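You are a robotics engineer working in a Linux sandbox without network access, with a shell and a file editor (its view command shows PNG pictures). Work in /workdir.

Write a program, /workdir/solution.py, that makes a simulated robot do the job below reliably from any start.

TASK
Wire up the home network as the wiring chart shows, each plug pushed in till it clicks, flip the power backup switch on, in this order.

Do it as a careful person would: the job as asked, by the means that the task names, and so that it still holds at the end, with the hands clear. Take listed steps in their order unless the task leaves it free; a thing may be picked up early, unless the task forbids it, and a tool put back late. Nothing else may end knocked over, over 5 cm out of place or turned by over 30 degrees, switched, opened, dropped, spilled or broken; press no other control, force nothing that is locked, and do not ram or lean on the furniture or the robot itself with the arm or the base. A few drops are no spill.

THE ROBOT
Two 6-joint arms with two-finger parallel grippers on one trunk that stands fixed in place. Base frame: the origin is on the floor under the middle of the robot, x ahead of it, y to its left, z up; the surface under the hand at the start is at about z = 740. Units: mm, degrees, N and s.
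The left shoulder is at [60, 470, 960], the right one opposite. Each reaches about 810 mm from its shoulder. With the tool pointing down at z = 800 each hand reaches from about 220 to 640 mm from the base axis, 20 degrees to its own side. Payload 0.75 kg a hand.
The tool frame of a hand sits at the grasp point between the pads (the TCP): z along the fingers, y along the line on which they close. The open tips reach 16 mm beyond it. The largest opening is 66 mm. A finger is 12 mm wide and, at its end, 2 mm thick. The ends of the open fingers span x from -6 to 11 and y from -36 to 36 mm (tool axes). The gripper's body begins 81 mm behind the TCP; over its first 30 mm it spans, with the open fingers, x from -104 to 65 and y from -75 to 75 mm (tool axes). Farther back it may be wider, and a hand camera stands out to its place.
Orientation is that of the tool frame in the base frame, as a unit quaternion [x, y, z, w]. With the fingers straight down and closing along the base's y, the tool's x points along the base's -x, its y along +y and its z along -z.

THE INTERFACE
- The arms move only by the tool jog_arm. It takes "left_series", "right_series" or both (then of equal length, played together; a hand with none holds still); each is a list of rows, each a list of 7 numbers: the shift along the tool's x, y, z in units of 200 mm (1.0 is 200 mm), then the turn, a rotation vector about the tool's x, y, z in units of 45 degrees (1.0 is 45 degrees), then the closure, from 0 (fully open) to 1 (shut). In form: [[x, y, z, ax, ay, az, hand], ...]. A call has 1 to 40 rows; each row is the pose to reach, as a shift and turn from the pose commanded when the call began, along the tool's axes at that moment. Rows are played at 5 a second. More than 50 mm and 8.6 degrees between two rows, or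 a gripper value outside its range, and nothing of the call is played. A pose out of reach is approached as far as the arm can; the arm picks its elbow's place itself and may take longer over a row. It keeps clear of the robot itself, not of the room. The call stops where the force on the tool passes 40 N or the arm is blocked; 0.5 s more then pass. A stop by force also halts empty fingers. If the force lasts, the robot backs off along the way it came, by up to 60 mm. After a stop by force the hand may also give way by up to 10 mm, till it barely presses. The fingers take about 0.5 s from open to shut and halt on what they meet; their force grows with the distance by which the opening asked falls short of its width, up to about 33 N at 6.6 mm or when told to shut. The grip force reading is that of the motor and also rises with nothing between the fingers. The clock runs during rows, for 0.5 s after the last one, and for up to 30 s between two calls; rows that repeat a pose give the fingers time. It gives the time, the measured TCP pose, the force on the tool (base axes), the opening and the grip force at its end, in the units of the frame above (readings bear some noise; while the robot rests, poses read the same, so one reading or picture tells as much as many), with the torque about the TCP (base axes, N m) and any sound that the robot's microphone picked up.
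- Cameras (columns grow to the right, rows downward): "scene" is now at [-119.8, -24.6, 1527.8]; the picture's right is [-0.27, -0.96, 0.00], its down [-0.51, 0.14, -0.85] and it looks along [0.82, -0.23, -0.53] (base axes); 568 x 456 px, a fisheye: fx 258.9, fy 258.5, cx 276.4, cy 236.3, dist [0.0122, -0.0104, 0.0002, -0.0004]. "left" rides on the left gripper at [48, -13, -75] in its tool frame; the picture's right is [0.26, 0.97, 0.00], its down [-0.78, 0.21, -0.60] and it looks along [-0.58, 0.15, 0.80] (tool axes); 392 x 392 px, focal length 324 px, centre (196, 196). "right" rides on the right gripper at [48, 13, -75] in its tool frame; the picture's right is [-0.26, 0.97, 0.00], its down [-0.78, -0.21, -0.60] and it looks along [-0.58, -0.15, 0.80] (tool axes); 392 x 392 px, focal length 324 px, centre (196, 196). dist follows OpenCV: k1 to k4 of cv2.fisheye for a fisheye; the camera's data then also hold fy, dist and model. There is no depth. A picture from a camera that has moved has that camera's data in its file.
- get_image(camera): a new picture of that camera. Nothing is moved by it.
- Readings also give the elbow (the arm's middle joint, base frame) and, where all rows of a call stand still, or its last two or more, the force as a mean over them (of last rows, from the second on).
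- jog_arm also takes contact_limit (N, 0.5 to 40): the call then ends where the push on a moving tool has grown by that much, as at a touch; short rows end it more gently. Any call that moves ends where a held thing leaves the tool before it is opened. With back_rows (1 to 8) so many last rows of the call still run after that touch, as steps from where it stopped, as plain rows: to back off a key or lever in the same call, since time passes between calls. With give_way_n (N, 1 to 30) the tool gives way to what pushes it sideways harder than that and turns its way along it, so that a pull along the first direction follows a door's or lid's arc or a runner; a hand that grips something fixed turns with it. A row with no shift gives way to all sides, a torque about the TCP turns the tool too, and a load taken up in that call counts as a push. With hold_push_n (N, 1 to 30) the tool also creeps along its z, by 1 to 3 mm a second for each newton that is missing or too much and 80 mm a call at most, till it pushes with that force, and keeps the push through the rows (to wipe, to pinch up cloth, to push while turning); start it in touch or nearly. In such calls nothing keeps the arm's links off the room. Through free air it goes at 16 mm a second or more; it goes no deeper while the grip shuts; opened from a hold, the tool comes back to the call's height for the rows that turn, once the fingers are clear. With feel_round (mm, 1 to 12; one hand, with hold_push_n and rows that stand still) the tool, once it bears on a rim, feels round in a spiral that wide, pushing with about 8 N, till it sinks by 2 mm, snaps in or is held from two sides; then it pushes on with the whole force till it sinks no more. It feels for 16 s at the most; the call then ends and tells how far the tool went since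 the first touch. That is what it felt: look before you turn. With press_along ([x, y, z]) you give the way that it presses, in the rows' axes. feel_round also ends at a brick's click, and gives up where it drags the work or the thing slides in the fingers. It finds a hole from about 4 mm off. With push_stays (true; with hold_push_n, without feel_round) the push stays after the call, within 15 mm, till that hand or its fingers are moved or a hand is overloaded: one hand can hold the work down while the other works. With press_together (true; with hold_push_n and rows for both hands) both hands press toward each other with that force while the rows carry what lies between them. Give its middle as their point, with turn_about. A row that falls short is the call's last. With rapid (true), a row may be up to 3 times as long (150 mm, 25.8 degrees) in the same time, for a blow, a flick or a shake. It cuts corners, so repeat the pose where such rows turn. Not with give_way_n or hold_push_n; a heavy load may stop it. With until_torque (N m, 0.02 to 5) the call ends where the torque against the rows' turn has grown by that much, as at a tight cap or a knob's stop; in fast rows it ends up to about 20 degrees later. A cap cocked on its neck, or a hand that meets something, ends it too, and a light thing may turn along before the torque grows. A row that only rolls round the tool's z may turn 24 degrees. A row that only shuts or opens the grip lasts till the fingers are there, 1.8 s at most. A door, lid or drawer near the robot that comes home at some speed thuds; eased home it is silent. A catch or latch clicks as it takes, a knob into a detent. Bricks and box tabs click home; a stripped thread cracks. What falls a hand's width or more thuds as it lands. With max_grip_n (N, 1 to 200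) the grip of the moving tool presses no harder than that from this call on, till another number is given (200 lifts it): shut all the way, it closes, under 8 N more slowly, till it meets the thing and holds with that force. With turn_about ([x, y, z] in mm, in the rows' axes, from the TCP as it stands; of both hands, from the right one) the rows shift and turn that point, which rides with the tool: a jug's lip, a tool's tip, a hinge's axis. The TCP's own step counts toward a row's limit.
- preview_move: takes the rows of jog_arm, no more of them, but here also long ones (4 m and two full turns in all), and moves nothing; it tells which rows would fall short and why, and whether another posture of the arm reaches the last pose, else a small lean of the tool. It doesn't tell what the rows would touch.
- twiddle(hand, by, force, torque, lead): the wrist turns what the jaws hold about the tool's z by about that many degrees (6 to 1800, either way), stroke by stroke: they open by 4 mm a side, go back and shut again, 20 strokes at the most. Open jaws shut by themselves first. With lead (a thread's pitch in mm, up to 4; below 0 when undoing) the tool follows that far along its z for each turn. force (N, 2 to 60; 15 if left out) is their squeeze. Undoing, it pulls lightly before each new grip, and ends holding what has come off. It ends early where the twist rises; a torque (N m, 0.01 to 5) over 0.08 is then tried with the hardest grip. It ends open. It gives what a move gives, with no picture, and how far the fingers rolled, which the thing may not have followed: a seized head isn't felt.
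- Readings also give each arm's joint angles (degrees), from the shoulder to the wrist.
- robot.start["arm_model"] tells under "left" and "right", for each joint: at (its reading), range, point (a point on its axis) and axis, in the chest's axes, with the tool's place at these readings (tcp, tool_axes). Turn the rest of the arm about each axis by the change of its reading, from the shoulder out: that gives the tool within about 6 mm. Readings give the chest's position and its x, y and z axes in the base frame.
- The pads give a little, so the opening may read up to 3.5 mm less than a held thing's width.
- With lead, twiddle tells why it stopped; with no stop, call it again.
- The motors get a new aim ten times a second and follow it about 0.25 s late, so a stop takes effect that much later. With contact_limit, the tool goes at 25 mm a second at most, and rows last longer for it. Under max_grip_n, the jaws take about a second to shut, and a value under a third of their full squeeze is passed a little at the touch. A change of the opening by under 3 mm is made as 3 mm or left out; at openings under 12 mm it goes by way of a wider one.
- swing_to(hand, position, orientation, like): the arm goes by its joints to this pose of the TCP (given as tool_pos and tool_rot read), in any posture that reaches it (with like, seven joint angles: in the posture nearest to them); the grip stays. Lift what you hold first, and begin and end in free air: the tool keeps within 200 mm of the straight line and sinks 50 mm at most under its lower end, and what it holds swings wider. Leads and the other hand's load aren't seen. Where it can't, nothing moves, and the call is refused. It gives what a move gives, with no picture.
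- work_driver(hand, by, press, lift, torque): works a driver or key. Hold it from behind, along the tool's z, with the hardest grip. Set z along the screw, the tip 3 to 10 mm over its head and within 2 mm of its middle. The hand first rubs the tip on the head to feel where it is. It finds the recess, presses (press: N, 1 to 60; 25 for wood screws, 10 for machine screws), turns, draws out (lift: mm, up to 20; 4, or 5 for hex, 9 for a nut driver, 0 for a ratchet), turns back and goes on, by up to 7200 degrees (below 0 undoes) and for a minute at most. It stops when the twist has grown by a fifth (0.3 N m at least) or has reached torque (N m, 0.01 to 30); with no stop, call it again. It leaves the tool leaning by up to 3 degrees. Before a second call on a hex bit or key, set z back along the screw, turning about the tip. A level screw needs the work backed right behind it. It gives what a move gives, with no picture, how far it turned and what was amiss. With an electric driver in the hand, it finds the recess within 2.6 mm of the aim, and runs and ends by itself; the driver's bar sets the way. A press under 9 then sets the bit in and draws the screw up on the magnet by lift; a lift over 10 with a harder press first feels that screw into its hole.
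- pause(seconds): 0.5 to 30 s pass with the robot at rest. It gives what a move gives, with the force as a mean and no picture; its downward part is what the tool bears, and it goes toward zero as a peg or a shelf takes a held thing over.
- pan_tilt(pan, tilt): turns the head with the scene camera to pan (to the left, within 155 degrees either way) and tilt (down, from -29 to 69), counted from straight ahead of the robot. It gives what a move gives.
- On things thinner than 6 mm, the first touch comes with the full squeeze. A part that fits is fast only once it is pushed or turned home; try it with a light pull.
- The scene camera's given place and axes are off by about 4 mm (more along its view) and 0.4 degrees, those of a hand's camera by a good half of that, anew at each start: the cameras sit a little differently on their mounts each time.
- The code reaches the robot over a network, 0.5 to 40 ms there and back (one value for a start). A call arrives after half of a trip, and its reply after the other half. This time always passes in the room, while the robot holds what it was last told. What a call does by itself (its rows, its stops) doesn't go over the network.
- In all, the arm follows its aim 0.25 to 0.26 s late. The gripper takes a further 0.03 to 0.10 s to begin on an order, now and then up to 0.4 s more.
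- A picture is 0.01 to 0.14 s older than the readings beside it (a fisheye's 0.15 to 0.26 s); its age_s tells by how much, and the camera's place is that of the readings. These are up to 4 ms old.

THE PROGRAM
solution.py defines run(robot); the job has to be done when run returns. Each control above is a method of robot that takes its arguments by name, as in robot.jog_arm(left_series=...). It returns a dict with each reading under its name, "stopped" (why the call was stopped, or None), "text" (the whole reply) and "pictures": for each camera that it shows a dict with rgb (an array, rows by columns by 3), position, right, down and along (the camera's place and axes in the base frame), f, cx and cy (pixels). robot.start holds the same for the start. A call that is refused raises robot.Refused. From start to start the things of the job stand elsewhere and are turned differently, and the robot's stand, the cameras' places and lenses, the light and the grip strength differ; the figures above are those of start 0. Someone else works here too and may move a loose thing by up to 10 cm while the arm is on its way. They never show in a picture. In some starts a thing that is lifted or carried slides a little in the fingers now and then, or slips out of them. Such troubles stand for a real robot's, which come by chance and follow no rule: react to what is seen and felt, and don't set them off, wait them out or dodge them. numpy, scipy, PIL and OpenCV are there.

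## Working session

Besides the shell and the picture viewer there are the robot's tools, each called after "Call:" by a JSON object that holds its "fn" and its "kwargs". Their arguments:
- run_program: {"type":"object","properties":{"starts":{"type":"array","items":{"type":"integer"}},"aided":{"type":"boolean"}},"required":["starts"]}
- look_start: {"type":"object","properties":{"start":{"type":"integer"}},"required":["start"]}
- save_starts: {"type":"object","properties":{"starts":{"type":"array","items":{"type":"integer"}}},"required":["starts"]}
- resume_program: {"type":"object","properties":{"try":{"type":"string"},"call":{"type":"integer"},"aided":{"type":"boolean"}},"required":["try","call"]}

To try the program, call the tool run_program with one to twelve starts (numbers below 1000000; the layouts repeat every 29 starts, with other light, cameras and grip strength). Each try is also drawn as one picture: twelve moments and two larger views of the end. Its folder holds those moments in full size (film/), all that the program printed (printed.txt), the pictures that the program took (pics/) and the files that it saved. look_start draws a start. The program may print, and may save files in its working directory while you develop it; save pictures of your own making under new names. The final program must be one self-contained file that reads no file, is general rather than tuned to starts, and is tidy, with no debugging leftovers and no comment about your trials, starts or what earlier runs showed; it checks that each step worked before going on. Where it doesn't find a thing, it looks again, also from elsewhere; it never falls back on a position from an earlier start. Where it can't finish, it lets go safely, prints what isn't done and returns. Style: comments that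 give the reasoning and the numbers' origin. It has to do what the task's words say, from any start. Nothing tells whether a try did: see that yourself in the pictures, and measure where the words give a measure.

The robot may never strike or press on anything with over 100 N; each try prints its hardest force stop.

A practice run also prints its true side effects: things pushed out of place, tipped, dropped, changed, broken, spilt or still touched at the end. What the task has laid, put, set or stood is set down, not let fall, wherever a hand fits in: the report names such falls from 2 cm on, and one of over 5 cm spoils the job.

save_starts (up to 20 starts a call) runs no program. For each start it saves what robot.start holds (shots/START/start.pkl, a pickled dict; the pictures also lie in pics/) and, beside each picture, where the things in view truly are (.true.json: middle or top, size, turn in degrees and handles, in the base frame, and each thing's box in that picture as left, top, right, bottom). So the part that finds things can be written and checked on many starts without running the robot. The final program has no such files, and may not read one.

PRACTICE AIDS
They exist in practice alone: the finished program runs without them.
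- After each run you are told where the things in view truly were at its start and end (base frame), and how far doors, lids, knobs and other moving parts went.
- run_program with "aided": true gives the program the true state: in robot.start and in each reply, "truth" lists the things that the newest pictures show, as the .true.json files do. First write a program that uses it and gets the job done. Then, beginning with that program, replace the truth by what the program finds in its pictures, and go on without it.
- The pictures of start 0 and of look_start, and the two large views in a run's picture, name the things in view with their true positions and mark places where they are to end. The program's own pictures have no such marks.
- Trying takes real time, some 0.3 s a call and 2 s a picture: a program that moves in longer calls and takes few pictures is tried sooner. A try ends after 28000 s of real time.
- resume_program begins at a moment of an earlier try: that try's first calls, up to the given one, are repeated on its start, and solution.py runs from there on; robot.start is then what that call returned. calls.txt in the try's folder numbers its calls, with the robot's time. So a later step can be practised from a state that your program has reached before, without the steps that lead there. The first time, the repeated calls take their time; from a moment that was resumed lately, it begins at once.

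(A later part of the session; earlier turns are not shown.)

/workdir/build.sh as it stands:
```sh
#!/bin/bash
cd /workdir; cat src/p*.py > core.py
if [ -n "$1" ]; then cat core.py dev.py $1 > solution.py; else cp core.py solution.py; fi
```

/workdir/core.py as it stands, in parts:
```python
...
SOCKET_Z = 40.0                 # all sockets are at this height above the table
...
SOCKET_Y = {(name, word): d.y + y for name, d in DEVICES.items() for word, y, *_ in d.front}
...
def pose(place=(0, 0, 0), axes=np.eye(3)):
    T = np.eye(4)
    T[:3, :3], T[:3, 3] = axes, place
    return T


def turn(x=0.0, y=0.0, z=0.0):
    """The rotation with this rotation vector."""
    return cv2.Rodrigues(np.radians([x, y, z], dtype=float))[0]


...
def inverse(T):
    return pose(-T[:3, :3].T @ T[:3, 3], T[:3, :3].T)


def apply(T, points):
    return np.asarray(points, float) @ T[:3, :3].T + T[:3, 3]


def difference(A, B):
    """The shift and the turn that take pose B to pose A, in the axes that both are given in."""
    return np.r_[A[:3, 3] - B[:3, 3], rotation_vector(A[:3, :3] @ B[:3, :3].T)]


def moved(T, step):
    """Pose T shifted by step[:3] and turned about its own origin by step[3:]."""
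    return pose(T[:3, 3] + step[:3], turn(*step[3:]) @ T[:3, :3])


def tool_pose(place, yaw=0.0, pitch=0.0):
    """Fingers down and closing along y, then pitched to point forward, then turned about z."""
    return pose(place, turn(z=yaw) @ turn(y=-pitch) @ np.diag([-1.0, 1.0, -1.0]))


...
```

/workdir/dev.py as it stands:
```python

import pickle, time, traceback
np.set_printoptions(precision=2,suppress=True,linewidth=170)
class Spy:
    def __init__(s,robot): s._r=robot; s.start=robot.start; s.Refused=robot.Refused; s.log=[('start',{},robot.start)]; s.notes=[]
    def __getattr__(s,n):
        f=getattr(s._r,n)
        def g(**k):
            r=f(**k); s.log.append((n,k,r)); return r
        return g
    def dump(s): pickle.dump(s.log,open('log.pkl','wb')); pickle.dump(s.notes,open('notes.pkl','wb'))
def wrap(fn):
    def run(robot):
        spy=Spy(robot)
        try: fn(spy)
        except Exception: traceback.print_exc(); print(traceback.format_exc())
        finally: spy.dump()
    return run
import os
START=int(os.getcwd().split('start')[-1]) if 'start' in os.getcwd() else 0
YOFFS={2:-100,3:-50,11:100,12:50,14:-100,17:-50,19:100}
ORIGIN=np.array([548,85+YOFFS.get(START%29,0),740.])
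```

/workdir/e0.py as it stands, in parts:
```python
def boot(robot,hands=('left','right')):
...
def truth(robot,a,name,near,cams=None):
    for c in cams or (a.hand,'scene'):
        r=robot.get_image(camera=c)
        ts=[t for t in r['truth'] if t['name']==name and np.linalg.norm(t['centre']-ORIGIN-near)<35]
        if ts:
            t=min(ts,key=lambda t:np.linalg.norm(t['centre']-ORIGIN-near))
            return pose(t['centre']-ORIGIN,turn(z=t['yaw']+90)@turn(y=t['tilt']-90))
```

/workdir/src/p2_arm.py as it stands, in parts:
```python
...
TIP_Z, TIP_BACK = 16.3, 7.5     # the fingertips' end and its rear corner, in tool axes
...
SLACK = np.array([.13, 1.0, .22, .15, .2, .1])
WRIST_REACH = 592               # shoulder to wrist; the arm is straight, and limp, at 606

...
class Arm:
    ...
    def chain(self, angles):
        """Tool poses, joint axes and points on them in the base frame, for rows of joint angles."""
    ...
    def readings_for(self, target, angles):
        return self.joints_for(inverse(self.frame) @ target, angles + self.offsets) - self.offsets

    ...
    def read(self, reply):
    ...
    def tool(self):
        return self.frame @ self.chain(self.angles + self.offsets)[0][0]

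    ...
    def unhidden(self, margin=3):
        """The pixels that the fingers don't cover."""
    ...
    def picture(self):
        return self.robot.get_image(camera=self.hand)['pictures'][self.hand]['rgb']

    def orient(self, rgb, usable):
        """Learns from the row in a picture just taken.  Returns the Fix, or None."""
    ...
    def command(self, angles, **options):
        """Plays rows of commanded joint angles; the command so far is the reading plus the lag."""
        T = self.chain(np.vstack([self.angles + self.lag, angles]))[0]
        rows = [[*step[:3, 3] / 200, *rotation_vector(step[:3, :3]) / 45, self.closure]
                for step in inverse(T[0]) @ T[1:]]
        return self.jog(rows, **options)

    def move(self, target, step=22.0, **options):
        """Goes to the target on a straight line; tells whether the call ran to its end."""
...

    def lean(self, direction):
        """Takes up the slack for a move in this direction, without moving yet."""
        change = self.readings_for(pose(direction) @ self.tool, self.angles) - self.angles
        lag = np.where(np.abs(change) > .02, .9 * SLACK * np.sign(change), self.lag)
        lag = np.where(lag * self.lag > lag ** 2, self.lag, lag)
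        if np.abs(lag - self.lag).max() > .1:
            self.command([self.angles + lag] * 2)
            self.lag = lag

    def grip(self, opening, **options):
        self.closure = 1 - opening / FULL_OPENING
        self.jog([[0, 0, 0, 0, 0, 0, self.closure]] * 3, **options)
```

View /workdir/v/a.png

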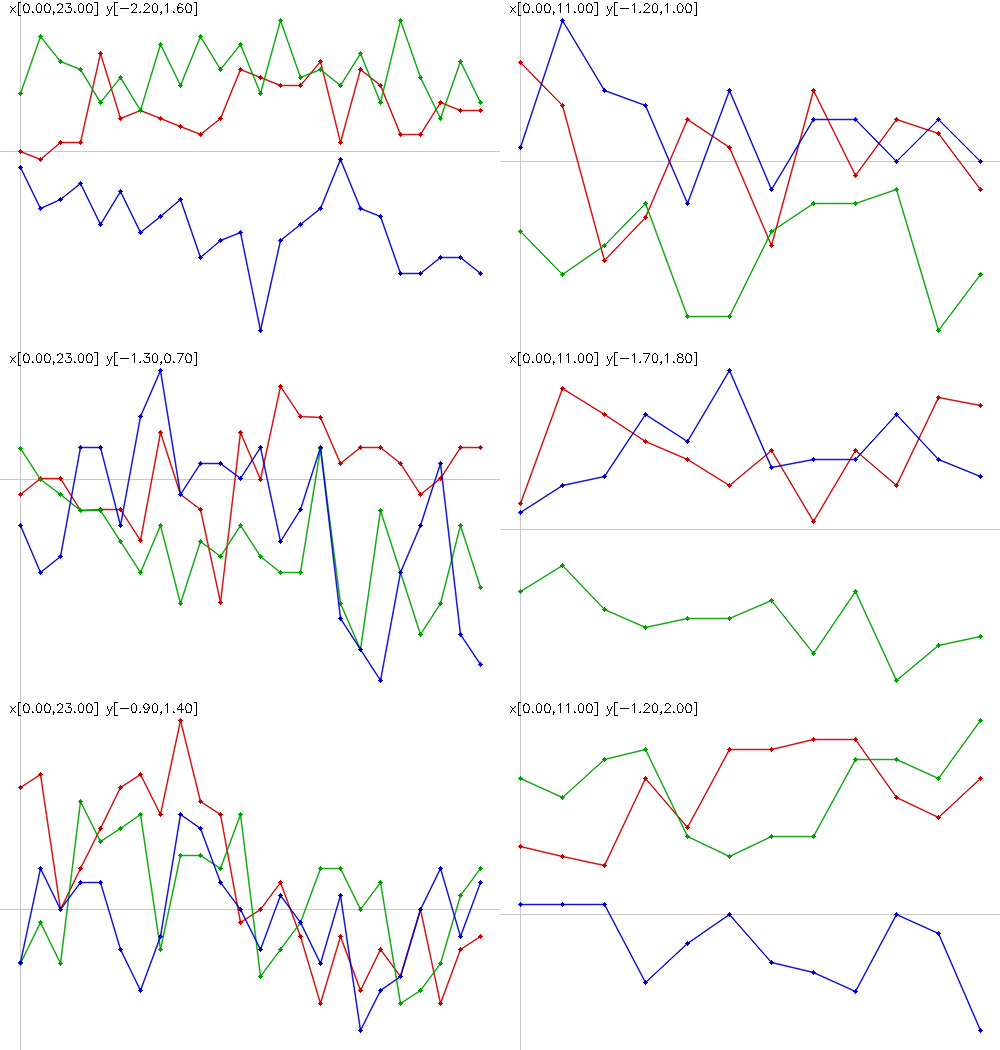

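```bash
cd /workdir; python - <<'E'
s=open('src/p2_arm.py').read()
i=s.index('    def lean(self');j=s.index('    def grip(self')
s=s[:i]+'''    def nudge(self, step, force=(0, 0, 0)):
        """Adds a small shift and turn, and a force in N, to the command as it stands.

        A blocked tool that is merely told to go on pushes sideways half as hard as ahead, because
        the joints differ in stiffness.  So force is asked for as the joint torques that make it.
        """
        (T,), (axes,), (points,) = self.chain(self.angles + self.offsets)
        torques = np.cross(axes, T[:3, 3] - points) @ (self.frame[:3, :3].T @ force) / 1000
        aim = self.readings_for(moved(self.tool, step), self.angles) + self.lag + torques / STIFFNESS
        stopped = self.command([(self.angles + self.lag + aim) / 2, aim, aim])['stopped']
        self.lag = np.zeros(6) if stopped else aim - self.angles
        return not stopped

'''+s[j:]
s=s.replace("WRIST_REACH =","STIFFNESS = np.array([4.3, 4.5, 5.0, .9, 2.7, .5])   # N m per degree, from pressing on the table\nWRIST_REACH =")
open('src/p2_arm.py','w').write(s)
E
cat > e3.py <<'E'
def main(robot):
    h,name,c,yaw,p,sock,L=(('left','yellow network plug',(515,254),-12,22,('modem','LAN'),51),('left','orange power plug',(456,146),6,25,('router','12V'),48),('right','purple usb plug',(505,-246),-21,22,('desktop disk','USB'),47),('right','green audio plug',(506,-90),0,30,('mini computer','AUDIO'),52))[START//29%4]
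    arms,row=boot(robot,[h]);a=arms[h]
    P=pose(np.r_[c,746]-ORIGIN,turn(z=yaw))
    R=tool_pose((0,0,0),yaw,p);g=pose(apply(P,(0,0,0))*[1,1,0]+[0,0,1.2])@R@pose((-TIP_BACK,0,-TIP_Z));g=pose(-4*P[:3,0])@g
    a.grip(34);a.move(pose((-20,0,100))@g);a.move(pose((0,0,25))@g);a.orient(a.picture(),a.unhidden());a.move(pose((0,0,5))@g);a.move(g);a.picture()
    a.grip(0);a.picture()
    a.move(pose((-25,0,40))@a.tool)
    H=[inverse(a.tool)@truth(robot,a,name,a.tool[:3,3])@pose((L/2,0,0))];H0=H[0]
    S=pose((0,SOCKET_Y[sock],SOCKET_Z))
    hand=lambda:moved(H[-1],np.mean([difference(x,H[-1]) for x in H],0))
    def see(): 
        T=truth(robot,a,name,a.tool[:3,3]);return T if T is None else T@pose((L/2,0,0))
    for dy,dz in((0,0),(1.2,0),(0,1.2),(0,-1.2),(-1.2,0),(0,2),(0,-2),(2,0),(0,0)):
        G=pose((0,dy,dz))@S
        a.move(pose((-42,0,0))@G@inverse(hand()));H=[inverse(a.tool)@see()]
        a.move(pose((-24,0,0))@G@inverse(hand()));a.orient(a.picture(),a.unhidden())
        owed=0;F=0;out=[];back=0;dF=0;res='?'
        for i in range(40):
            off=difference(a.tool@hand(),G)
            if off[0]<-3: H.append(inverse(a.tool)@see());off=difference(a.tool@hand(),G)
            step=3.5 if off[0]<-7 else 1.5
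            ok=a.nudge(np.r_[step-back,-.4*off[1:]],(dF,0,0));now=difference(a.tool@hand(),S)
            gain=now[0]-off[0];back=dF=0
            if now[0]>-3: owed=max(0,owed+step-gain-.15)
            if now[0]>-1 and not out: at=now
            if now[0]>-1: out.append(f"{now[0]:.1f}/{-a.reply[h+'_mean force'][0]:.0f}" if ok else 'stop')
            if a.reply.get('heard'): res=a.reply['heard'];break
            if not ok: res='stop';break
            if now[0]<2.5:
                if owed>2.2: res='face';break
            elif owed>1:
                back=owed;dF=2.3*owed;F+=dF;owed=0
                if F>28: res='stuck';break
        T=see()
        print((dy,dz),at[[1,2,4]].round(1),res,' '.join(out),difference(T,S)[[0,1,2,4]].round(),difference(inverse(a.tool)@T,hand())[[0,2,4]].round(1),a.reply.get(h+'_mean force'),flush=True)
        if ok: a.nudge(np.r_[-owed-1,np.zeros(5)],(-F,0,0))
        a.lag=np.clip(a.lag,-SLACK,SLACK)
        ok=a.move(pose((-8,0,0))@a.tool,step=2) and a.move(pose((-20,0,0))@a.tool,step=5)
        if not ok: print('   pull',a.reply['stopped'][:90]);ok=a.move(pose((-30,0,0))@a.tool,step=4)
        T=see()
        if T is None or not ok or a.opening<5: print('stuck',a.opening);break
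        H=[inverse(a.tool)@T]
        if np.abs(difference(H[0],H0)).max()>10: print('pivoted',difference(H[0],H0));break
run=wrap(main)
E
./build.sh "e0.py e3.py"
```

```text
(no output)
```

Call:
{"fn": "run_program", "kwargs": {"starts": [0,29,58,87], "aided": true}}

```text
start 0: the program ran to its end; ended at 69 s after 61 calls; force stops 0; side effects: net yellow lead b is still touched; picture: runs/013_start0/film.png
truly, at the start (base frame, mm): yellow network lead middle [392.0, 312.0, 743.0]; yellow network plug middle [526.0, 315.0, 746.0], turned -99.0 degrees; yellow network plug middle [515.0, 254.0, 746.0], turned -102.0 degrees; orange power lead middle [365.0, 107.0, 743.0]; orange power plug middle [456.0, 146.0, 746.0], turned -84.0 degrees; orange power plug middle [462.0, 85.0, 746.0], turned -84.0 degrees; black power lead middle [297.0, 338.0, 745.0]; black power plug middle [392.0, 361.0, 746.0], turned -91.0 degrees; black power plug middle [387.0, 338.0, 750.0], turned -71.0 degrees; blue network lead middle [290.0, -149.0, 743.0]; blue network plug middle [398.0, -131.0, 746.0], turned -97.0 degrees; blue network plug middle [391.0, -192.0, 746.0], turned -97.0 degrees; purple usb lead middle [396.0, -240.0, 743.0]; purple usb plug middle [505.0, -246.0, 745.0], turned -111.0 degrees; green audio lead middle [390.0, -56.0, 743.0]; green audio plug middle [507.0, -28.0, 745.0], turned -91.0 degrees
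truly, at the end (base frame, mm): yellow network lead middle [399.0, 349.0, 753.0]; yellow network plug middle [525.0, 315.0, 746.0], turned -100.0 degrees; yellow network plug middle [523.0, 389.0, 780.0], turned -90.0 degrees; orange power lead middle [365.0, 107.0, 743.0]; black power lead middle [299.0, 346.0, 745.0]; blue network lead middle [290.0, -149.0, 743.0]; blue network plug middle [398.0, -131.0, 746.0], turned -97.0 degrees; blue network plug middle [391.0, -192.0, 746.0], turned -97.0 degrees; purple usb lead middle [396.0, -240.0, 743.0]; purple usb plug middle [483.0, -304.0, 745.0], turned -111.0 degrees; green audio lead middle [390.0, -56.0, 743.0]; blue tape gun middle [412.0, 614.0, 769.0], turned 10.0 degrees; memory module middle [400.0, -615.0, 769.0], turned -90.0 degrees; memory module middle [444.0, -615.0, 769.0], turned -90.0 degrees; network card middle [484.0, -612.0, 778.0], turned -90.0 degrees; graphics card middle [540.0, -614.0, 782.0], turned -90.0 degrees
truly, parts that move: power backup switch turns from -11 (shut) to 11 (open) degrees: -11 at the start, -11 to -11 on the way, -11 at the end
Traceback (most recent call last):
  File "solution.py", line 716, in run
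    try: fn(spy)
         ~~^^^^^
  File "solution.py", line 771, in main
    if now[0]>-1: out.append(f"{now[0]:.1f}/{-a.reply[h+'_mean force'][0]:.0f}" if ok else 'stop')
                                              ~~~~~~~^^^^^^^^^^^^^^^^^
KeyError: 'left_mean force'
Traceback (most recent call last):
  File "solution.py", line 716, in run
    try: fn(spy)
         ~~^^^^^
  File "solution.py", line 771, in main
    if now[0]>-1: out.append(f"{now[0]:.1f}/{-a.reply[h+'_mean force'][0]:.0f}" if ok else 'stop')
                                              ~~~~~~~^^^^^^^^^^^^^^^^^
KeyError: 'left_mean force'

start 29: the program ran to its end; ended at 65 s after 54 calls; force stops 0; side effects: net orange lead a is still touched; picture: runs/013_start29/film.png
truly, at the start (base frame, mm): yellow network lead middle [392.0, 312.0, 743.0]; yellow network plug middle [526.0, 315.0, 746.0], turned -99.0 degrees; yellow network plug middle [515.0, 254.0, 746.0], turned -102.0 degrees; orange power lead middle [365.0, 107.0, 743.0]; orange power plug middle [456.0, 147.0, 746.0], turned -84.0 degrees; orange power plug middle [462.0, 85.0, 746.0], turned -84.0 degrees; black power lead middle [297.0, 338.0, 745.0]; black power plug middle [392.0, 361.0, 746.0], turned -91.0 degrees; black power plug middle [386.0, 339.0, 750.0], turned -71.0 degrees; blue network lead middle [290.0, -149.0, 743.0]; blue network plug middle [398.0, -131.0, 746.0], turned -97.0 degrees; blue network plug middle [391.0, -192.0, 746.0], turned -97.0 degrees; purple usb lead middle [396.0, -240.0, 743.0]; green audio lead middle [390.0, -56.0, 743.0]; green audio plug middle [507.0, -28.0, 745.0], turned -91.0 degrees; green audio plug middle [506.0, -90.0, 745.0], turned -91.0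 degrees
truly, at the end (base frame, mm): yellow network lead middle [392.0, 312.0, 743.0]; orange power lead middle [419.0, 135.0, 749.0]; orange power plug middle [524.0, 151.0, 780.0], turned -90.0 degrees; black power lead middle [297.0, 338.0, 745.0]; blue network lead middle [290.0, -149.0, 743.0]; blue network plug middle [391.0, -192.0, 746.0], turned -97.0 degrees; purple usb lead middle [396.0, -240.0, 743.0]; purple usb plug middle [483.0, -304.0, 745.0], turned -111.0 degrees; green audio lead middle [390.0, -56.0, 743.0]; wiring chart middle [786.0, 43.0, 923.0], turned -92.0 degrees; memory module middle [400.0, -615.0, 769.0], turned -90.0 degrees; memory module middle [444.0, -615.0, 769.0], turned -90.0 degrees; network card middle [484.0, -612.0, 778.0], turned -90.0 degrees; graphics card middle [540.0, -614.0, 782.0], turned -90.0 degrees; slotted foam holder middle [518.0, -615.0, 754.0], turned -90.0 degrees; disk drive middle [588.0, -615.0, 786.0], turned -90.0 degrees
truly, parts that move: power backup switch turns from -11 (shut) to 11 (open) degrees: -11 at the start, -11 to -11 on the way, -11 at the end
Traceback (most recent call last):
  File "solution.py", line 716, in run
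    try: fn(spy)
         ~~^^^^^
  File "solution.py", line 771, in main
    if now[0]>-1: out.append(f"{now[0]:.1f}/{-a.reply[h+'_mean force'][0]:.0f}" if ok else 'stop')
                                              ~~~~~~~^^^^^^^^^^^^^^^^^
KeyError: 'left_mean force'
Traceback (most recent call last):
  File "solution.py", line 716, in run
    try: fn(spy)
         ~~^^^^^
  File "solution.py", line 771, in main
    if now[0]>-1: out.append(f"{now[0]:.1f}/{-a.reply[h+'_mean force'][0]:.0f}" if ok else 'stop')
                                              ~~~~~~~^^^^^^^^^^^^^^^^^
KeyError: 'left_mean force'

start 58: the program ran to its end; ended at 66 s after 59 calls; force stops 0; side effects: net purple lead a is still touched; picture: runs/013_start58/film.png
truly, at the start (base frame, mm): yellow network lead middle [392.0, 312.0, 743.0]; yellow network plug middle [526.0, 315.0, 746.0], turned -99.0 degrees; yellow network plug middle [515.0, 254.0, 746.0], turned -102.0 degrees; orange power lead middle [365.0, 107.0, 743.0]; orange power plug middle [456.0, 146.0, 746.0], turned -84.0 degrees; orange power plug middle [462.0, 85.0, 746.0], turned -84.0 degrees; black power lead middle [297.0, 338.0, 745.0]; black power plug middle [392.0, 361.0, 746.0], turned -91.0 degrees; black power plug middle [387.0, 338.0, 750.0], turned -71.0 degrees; blue network lead middle [290.0, -149.0, 743.0]; blue network plug middle [398.0, -131.0, 746.0], turned -97.0 degrees; blue network plug middle [391.0, -192.0, 746.0], turned -97.0 degrees; purple usb lead middle [396.0, -240.0, 743.0]; purple usb plug middle [483.0, -304.0, 745.0], turned -111.0 degrees; green audio lead middle [390.0, -56.0, 743.0]; green audio plug middle [507.0, -28.0, 745.0], turned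 -91.0 degrees
truly, at the end (base frame, mm): yellow network lead middle [392.0, 312.0, 743.0]; yellow network plug middle [526.0, 315.0, 746.0], turned -99.0 degrees; yellow network plug middle [515.0, 254.0, 746.0], turned -102.0 degrees; orange power lead middle [365.0, 107.0, 743.0]; orange power plug middle [456.0, 146.0, 746.0], turned -84.0 degrees; orange power plug middle [462.0, 85.0, 746.0], turned -84.0 degrees; black power lead middle [297.0, 338.0, 745.0]; black power plug middle [392.0, 361.0, 746.0], turned -91.0 degrees; black power plug middle [387.0, 338.0, 750.0], turned -71.0 degrees; blue network lead middle [290.0, -149.0, 743.0]; purple usb lead middle [405.0, -234.0, 754.0]; purple usb plug middle [524.0, -215.0, 780.0], turned -89.0 degrees; green audio lead middle [390.0, -56.0, 743.0]; power backup switch middle [606.0, 245.0, 811.0], turned to -11.0 degrees (shut -11.0, open 11.0); wiring chart middle [786.0, 43.0, 923.0], turned -92.0 degrees; blue tape gun middle [412.0, 614.0, 769.0], turned 10.0 degrees
truly, parts that move: power backup switch turns from -11 (shut) to 11 (open) degrees: -11 at the start, -11 to -11 on the way, -11 at the end
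Traceback (most recent call last):
  File "solution.py", line 716, in run
    try: fn(spy)
         ~~^^^^^
  File "solution.py", line 771, in main
    if now[0]>-1: out.append(f"{now[0]:.1f}/{-a.reply[h+'_mean force'][0]:.0f}" if ok else 'stop')
                                              ~~~~~~~^^^^^^^^^^^^^^^^^
KeyError: 'right_mean force'
Traceback (most recent call last):
  File "solution.py", line 716, in run
    try: fn(spy)
         ~~^^^^^
  File "solution.py", line 771, in main
    if now[0]>-1: out.append(f"{now[0]:.1f}/{-a.reply[h+'_mean force'][0]:.0f}" if ok else 'stop')
                                              ~~~~~~~^^^^^^^^^^^^^^^^^
KeyError: 'right_mean force'

start 87: the program ran to its end; ended at 68 s after 57 calls; force stops 0; side effects: net green lead b is still touched; picture: runs/013_start87/film.png
truly, at the start (base frame, mm): yellow network lead middle [392.0, 312.0, 743.0]; yellow network plug middle [526.0, 315.0, 746.0], turned -99.0 degrees; yellow network plug middle [515.0, 254.0, 746.0], turned -102.0 degrees; orange power lead middle [365.0, 107.0, 743.0]; orange power plug middle [456.0, 146.0, 746.0], turned -84.0 degrees; orange power plug middle [462.0, 85.0, 746.0], turned -84.0 degrees; black power lead middle [297.0, 338.0, 745.0]; black power plug middle [392.0, 361.0, 746.0], turned -91.0 degrees; black power plug middle [387.0, 338.0, 750.0], turned -71.0 degrees; blue network lead middle [290.0, -149.0, 743.0]; blue network plug middle [398.0, -131.0, 746.0], turned -97.0 degrees; blue network plug middle [391.0, -192.0, 746.0], turned -97.0 degrees; purple usb lead middle [396.0, -240.0, 743.0]; purple usb plug middle [505.0, -246.0, 745.0], turned -111.0 degrees; green audio lead middle [390.0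, -56.0, 743.0]; green audio plug middle [507.0, -28.0, 745.0], turned -91.0 degrees
truly, at the end (base frame, mm): yellow network lead middle [392.0, 312.0, 743.0]; yellow network plug middle [526.0, 315.0, 746.0], turned -99.0 degrees; yellow network plug middle [515.0, 254.0, 746.0], turned -102.0 degrees; orange power lead middle [365.0, 107.0, 743.0]; orange power plug middle [456.0, 146.0, 746.0], turned -84.0 degrees; orange power plug middle [462.0, 85.0, 746.0], turned -84.0 degrees; black power lead middle [297.0, 338.0, 745.0]; black power plug middle [392.0, 361.0, 746.0], turned -91.0 degrees; black power plug middle [387.0, 338.0, 750.0], turned -71.0 degrees; blue network lead middle [290.0, -149.0, 743.0]; blue network plug middle [391.0, -192.0, 746.0], turned -97.0 degrees; purple usb lead middle [396.0, -240.0, 743.0]; green audio lead middle [400.0, -88.0, 753.0]; green audio plug middle [522.0, -133.0, 780.0], turned -90.0 degrees; power backup switch middle [606.0, 245.0, 811.0], turned to -11.0 degrees (shut -11.0, open 11.0); wiring chart middle [786.0, 43.0, 923.0], turned -92.0 degrees
truly, parts that move: power backup switch turns from -11 (shut) to 11 (open) degrees: -11 at the start, -11 to -11 on the way, -11 at the end
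Traceback (most recent call last):
  File "solution.py", line 716, in run
    try: fn(spy)
         ~~^^^^^
  File "solution.py", line 771, in main
    if now[0]>-1: out.append(f"{now[0]:.1f}/{-a.reply[h+'_mean force'][0]:.0f}" if ok else 'stop')
                                              ~~~~~~~^^^^^^^^^^^^^^^^^
KeyError: 'right_mean force'
Traceback (most recent call last):
  File "solution.py", line 716, in run
    try: fn(spy)
         ~~^^^^^
  File "solution.py", line 771, in main
    if now[0]>-1: out.append(f"{now[0]:.1f}/{-a.reply[h+'_mean force'][0]:.0f}" if ok else 'stop')
                                              ~~~~~~~^^^^^^^^^^^^^^^^^
KeyError: 'right_mean force'
```

```bash
cd /workdir; sed -i "s/_mean force/_force/g" e3.py; sed -i "s/except Exception: traceback.print_exc(); print(traceback.format_exc())/except Exception: print(traceback.format_exc()[-900:])/" dev.py; ./build.sh "e0.py e3.py"
```

```text
(no output)
```

Call:
{"fn": "run_program", "kwargs": {"starts": [0,29,58,87], "aided": true}}

```text
start 0: the program ran to its end; ended at 105 s after 103 calls; force stops 0; side effects: net yellow lead b is still touched; picture: runs/014_start0/film.png
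truly, at the start (base frame, mm): yellow network lead middle [392.0, 312.0, 743.0]; yellow network plug middle [526.0, 315.0, 746.0], turned -99.0 degrees; yellow network plug middle [515.0, 254.0, 746.0], turned -102.0 degrees; orange power lead middle [365.0, 107.0, 743.0]; orange power plug middle [456.0, 146.0, 746.0], turned -84.0 degrees; orange power plug middle [462.0, 85.0, 746.0], turned -84.0 degrees; black power lead middle [297.0, 338.0, 745.0]; black power plug middle [392.0, 361.0, 746.0], turned -91.0 degrees; black power plug middle [387.0, 338.0, 750.0], turned -71.0 degrees; blue network lead middle [290.0, -149.0, 743.0]; blue network plug middle [398.0, -131.0, 746.0], turned -97.0 degrees; blue network plug middle [391.0, -192.0, 746.0], turned -97.0 degrees; purple usb lead middle [396.0, -240.0, 743.0]; purple usb plug middle [505.0, -246.0, 745.0], turned -111.0 degrees; green audio lead middle [390.0, -56.0, 743.0]; green audio plug middle [507.0, -28.0, 745.0], turned -91.0 degrees
truly, at the end (base frame, mm): yellow network lead middle [390.0, 342.0, 750.0]; yellow network plug middle [526.0, 315.0, 746.0], turned -101.0 degrees; yellow network plug middle [497.0, 389.0, 779.0], turned -90.0 degrees; orange power lead middle [365.0, 107.0, 743.0]; black power lead middle [300.0, 347.0, 745.0]; blue network lead middle [290.0, -149.0, 743.0]; blue network plug middle [398.0, -131.0, 746.0], turned -97.0 degrees; blue network plug middle [391.0, -192.0, 746.0], turned -97.0 degrees; purple usb lead middle [396.0, -240.0, 743.0]; purple usb plug middle [483.0, -304.0, 745.0], turned -111.0 degrees; green audio lead middle [390.0, -56.0, 743.0]; blue tape gun middle [412.0, 614.0, 769.0], turned 10.0 degrees; memory module middle [400.0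, -615.0, 769.0], turned -90.0 degrees; memory module middle [444.0, -615.0, 769.0], turned -90.0 degrees; network card middle [484.0, -612.0, 778.0], turned -90.0 degrees; graphics card middle [540.0, -614.0, 782.0], turned -90.0 degrees
truly, parts that move: power backup switch turns from -11 (shut) to 11 (open) degrees: -11 at the start, -11 to -11 on the way, -11 at the end
(0, 0) [-0.3 -0.8  0.2] snap 0.4/6 1.9/10 2.7/11 3.7/7 4.2/13 5.4/10 6.4/12 7.8/17 8.0/17 8.5/18 9.2/23 13.0/14 [14.  0.  0.  0.] [-0.5 -0.   0.3] [-14.5, -0.8, 2.3]
(1.2, 0) [-0.5  2.6  0.8] face -0.1/1 0.3/3 0.9/6 0.9/8 [ 0.  1. -5. 10.] [2.9 3.2 9.3] [-7.5, 1.0, 2.2]
pivoted [ 4.73 -0.29  7.4  -0.42 19.88  0.48]

start 29: the program ran to its end; ended at 71 s after 59 calls; force stops 0; side effects: net orange lead a is still touched; picture: runs/014_start29/film.png
truly, at the start (base frame, mm): yellow network lead middle [392.0, 312.0, 743.0]; yellow network plug middle [526.0, 315.0, 746.0], turned -99.0 degrees; yellow network plug middle [515.0, 254.0, 746.0], turned -102.0 degrees; orange power lead middle [365.0, 107.0, 743.0]; orange power plug middle [456.0, 147.0, 746.0], turned -84.0 degrees; orange power plug middle [462.0, 85.0, 746.0], turned -84.0 degrees; black power lead middle [297.0, 338.0, 745.0]; black power plug middle [392.0, 361.0, 746.0], turned -91.0 degrees; black power plug middle [386.0, 339.0, 750.0], turned -71.0 degrees; blue network lead middle [290.0, -149.0, 743.0]; blue network plug middle [398.0, -131.0, 746.0], turned -97.0 degrees; blue network plug middle [391.0, -192.0, 746.0], turned -97.0 degrees; purple usb lead middle [396.0, -240.0, 743.0]; green audio lead middle [390.0, -56.0, 743.0]; green audio plug middle [507.0, -28.0, 745.0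], turned -91.0 degrees; green audio plug middle [506.0, -90.0, 745.0], turned -91.0 degrees
truly, at the end (base frame, mm): yellow network lead middle [392.0, 312.0, 743.0]; yellow network plug middle [515.0, 254.0, 746.0], turned -102.0 degrees; orange power lead middle [400.0, 126.0, 749.0]; orange power plug middle [495.0, 151.0, 778.0], turned -90.0 degrees; black power lead middle [297.0, 338.0, 745.0]; blue network lead middle [290.0, -149.0, 743.0]; blue network plug middle [391.0, -192.0, 746.0], turned -97.0 degrees; purple usb lead middle [396.0, -240.0, 743.0]; purple usb plug middle [483.0, -304.0, 745.0], turned -111.0 degrees; green audio lead middle [390.0, -56.0, 743.0]; wiring chart middle [786.0, 43.0, 923.0], turned -92.0 degrees; memory module middle [400.0, -615.0, 769.0], turned -90.0 degrees; memory module middle [444.0, -615.0, 769.0], turned -90.0 degrees; network card middle [484.0, -612.0, 778.0], turned -90.0 degrees; graphics card middle [540.0, -614.0, 782.0], turned -90.0 degrees; slotted foam holder middle [518.0, -615.0, 754.0], turned -90.0 degrees
truly, parts that move: power backup switch turns from -11 (shut) to 11 (open) degrees: -11 at the start, -11 to -11 on the way, -11 at the end
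(0, 0) [-0.   3.7  0.6] face -0.1/-1 0.3/4 0.1/6 [-0.  0. -5. 10.] [2.4 2.7 9.4] [-6.0, 5.3, 1.9]
pivoted [ 3.36 -0.01  5.57  0.09 17.71  0.2 ]

start 58: the program ran to its end; ended at 72 s after 62 calls; force stops 0; side effects: net purple lead a is still touched; picture: runs/014_start58/film.png
truly, at the start (base frame, mm): yellow network lead middle [392.0, 312.0, 743.0]; yellow network plug middle [526.0, 315.0, 746.0], turned -99.0 degrees; yellow network plug middle [515.0, 254.0, 746.0], turned -102.0 degrees; orange power lead middle [365.0, 107.0, 743.0]; orange power plug middle [456.0, 146.0, 746.0], turned -84.0 degrees; orange power plug middle [462.0, 85.0, 746.0], turned -84.0 degrees; black power lead middle [297.0, 338.0, 745.0]; black power plug middle [392.0, 361.0, 746.0], turned -91.0 degrees; black power plug middle [387.0, 338.0, 750.0], turned -71.0 degrees; blue network lead middle [290.0, -149.0, 743.0]; blue network plug middle [398.0, -131.0, 746.0], turned -97.0 degrees; blue network plug middle [391.0, -192.0, 746.0], turned -97.0 degrees; purple usb lead middle [396.0, -240.0, 743.0]; purple usb plug middle [483.0, -304.0, 745.0], turned -111.0 degrees; green audio lead middle [390.0, -56.0, 743.0]; green audio plug middle [507.0, -28.0, 745.0], turned -91.0 degrees
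truly, at the end (base frame, mm): yellow network lead middle [392.0, 312.0, 743.0]; yellow network plug middle [526.0, 315.0, 746.0], turned -99.0 degrees; yellow network plug middle [515.0, 254.0, 746.0], turned -102.0 degrees; orange power lead middle [365.0, 107.0, 743.0]; orange power plug middle [456.0, 146.0, 746.0], turned -84.0 degrees; orange power plug middle [462.0, 85.0, 746.0], turned -84.0 degrees; black power lead middle [297.0, 338.0, 745.0]; black power plug middle [392.0, 361.0, 746.0], turned -91.0 degrees; black power plug middle [387.0, 338.0, 750.0], turned -71.0 degrees; blue network lead middle [290.0, -149.0, 743.0]; purple usb lead middle [390.0, -242.0, 746.0]; purple usb plug middle [497.0, -216.0, 776.0], turned -90.0 degrees; green audio lead middle [390.0, -56.0, 743.0]; power backup switch middle [606.0, 245.0, 811.0], turned to -11.0 degrees (shut -11.0, open 11.0); blue tape gun middle [412.0, 614.0, 769.0], turned 10.0 degrees; wiring chart middle [786.0, 43.0, 923.0], turned -92.0 degrees
truly, parts that move: power backup switch turns from -11 (shut) to 11 (open) degrees: -11 at the start, -11 to -11 on the way, -11 at the end
(0, 0) [1.2 1.7 1.5] face 0.3/-2 1.1/-0 1.1/3 1.1/6 [-0.  0. -9. 21.] [ 6.2  5.3 20.3] [-5.7, -2.0, 3.4]
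pivoted [10.37  0.45 11.82 -1.52 38.28  0.74]

start 87: the program ran to its end; ended at 73 s after 61 calls; force stops 0; side effects: net green lead b is still touched; picture: runs/014_start87/film.png
truly, at the start (base frame, mm): yellow network lead middle [392.0, 312.0, 743.0]; yellow network plug middle [526.0, 315.0, 746.0], turned -99.0 degrees; yellow network plug middle [515.0, 254.0, 746.0], turned -102.0 degrees; orange power lead middle [365.0, 107.0, 743.0]; orange power plug middle [456.0, 146.0, 746.0], turned -84.0 degrees; orange power plug middle [462.0, 85.0, 746.0], turned -84.0 degrees; black power lead middle [297.0, 338.0, 745.0]; black power plug middle [392.0, 361.0, 746.0], turned -91.0 degrees; black power plug middle [387.0, 338.0, 750.0], turned -71.0 degrees; blue network lead middle [290.0, -149.0, 743.0]; blue network plug middle [398.0, -131.0, 746.0], turned -97.0 degrees; blue network plug middle [391.0, -192.0, 746.0], turned -97.0 degrees; purple usb lead middle [396.0, -240.0, 743.0]; purple usb plug middle [505.0, -246.0, 745.0], turned -111.0 degrees; green audio lead middle [390.0, -56.0, 743.0]; green audio plug middle [507.0, -28.0, 745.0], turned -91.0 degrees
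truly, at the end (base frame, mm): yellow network lead middle [392.0, 312.0, 743.0]; yellow network plug middle [526.0, 315.0, 746.0], turned -99.0 degrees; yellow network plug middle [515.0, 254.0, 746.0], turned -102.0 degrees; orange power lead middle [365.0, 107.0, 743.0]; orange power plug middle [456.0, 146.0, 746.0], turned -84.0 degrees; orange power plug middle [462.0, 85.0, 746.0], turned -84.0 degrees; black power lead middle [297.0, 338.0, 745.0]; black power plug middle [392.0, 361.0, 746.0], turned -91.0 degrees; black power plug middle [387.0, 338.0, 750.0], turned -71.0 degrees; blue network lead middle [290.0, -149.0, 743.0]; purple usb lead middle [396.0, -240.0, 743.0]; green audio lead middle [386.0, -84.0, 749.0]; green audio plug middle [493.0, -134.0, 775.0], turned -91.0 degrees; power backup switch middle [606.0, 245.0, 811.0], turned to -11.0 degrees (shut -11.0, open 11.0); wiring chart middle [786.0, 43.0, 923.0], turned -92.0 degrees; blue tape gun middle [412.0, 614.0, 769.0], turned 10.0 degrees
truly, parts that move: power backup switch turns from -11 (shut) to 11 (open) degrees: -11 at the start, -11 to -11 on the way, -11 at the end
(0, 0) [1.1 1.8 1.4] face -0.6/2 -0.3/6 0.6/4 0.6/8 [ 1.  2. -5. 11.] [ 3.5  4.  10.6] [-8.0, -4.4, 3.4]
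pivoted [ 6.35 -0.29  6.67  0.44 20.11  0.64]
```

```bash
cd /workdir; sed -i "s/turn(y=t\['tilt'\]-90)/turn(y=90-t['tilt'])/" e0.py; ./build.sh "e0.py e3.py"
```

```text
(no output)
```

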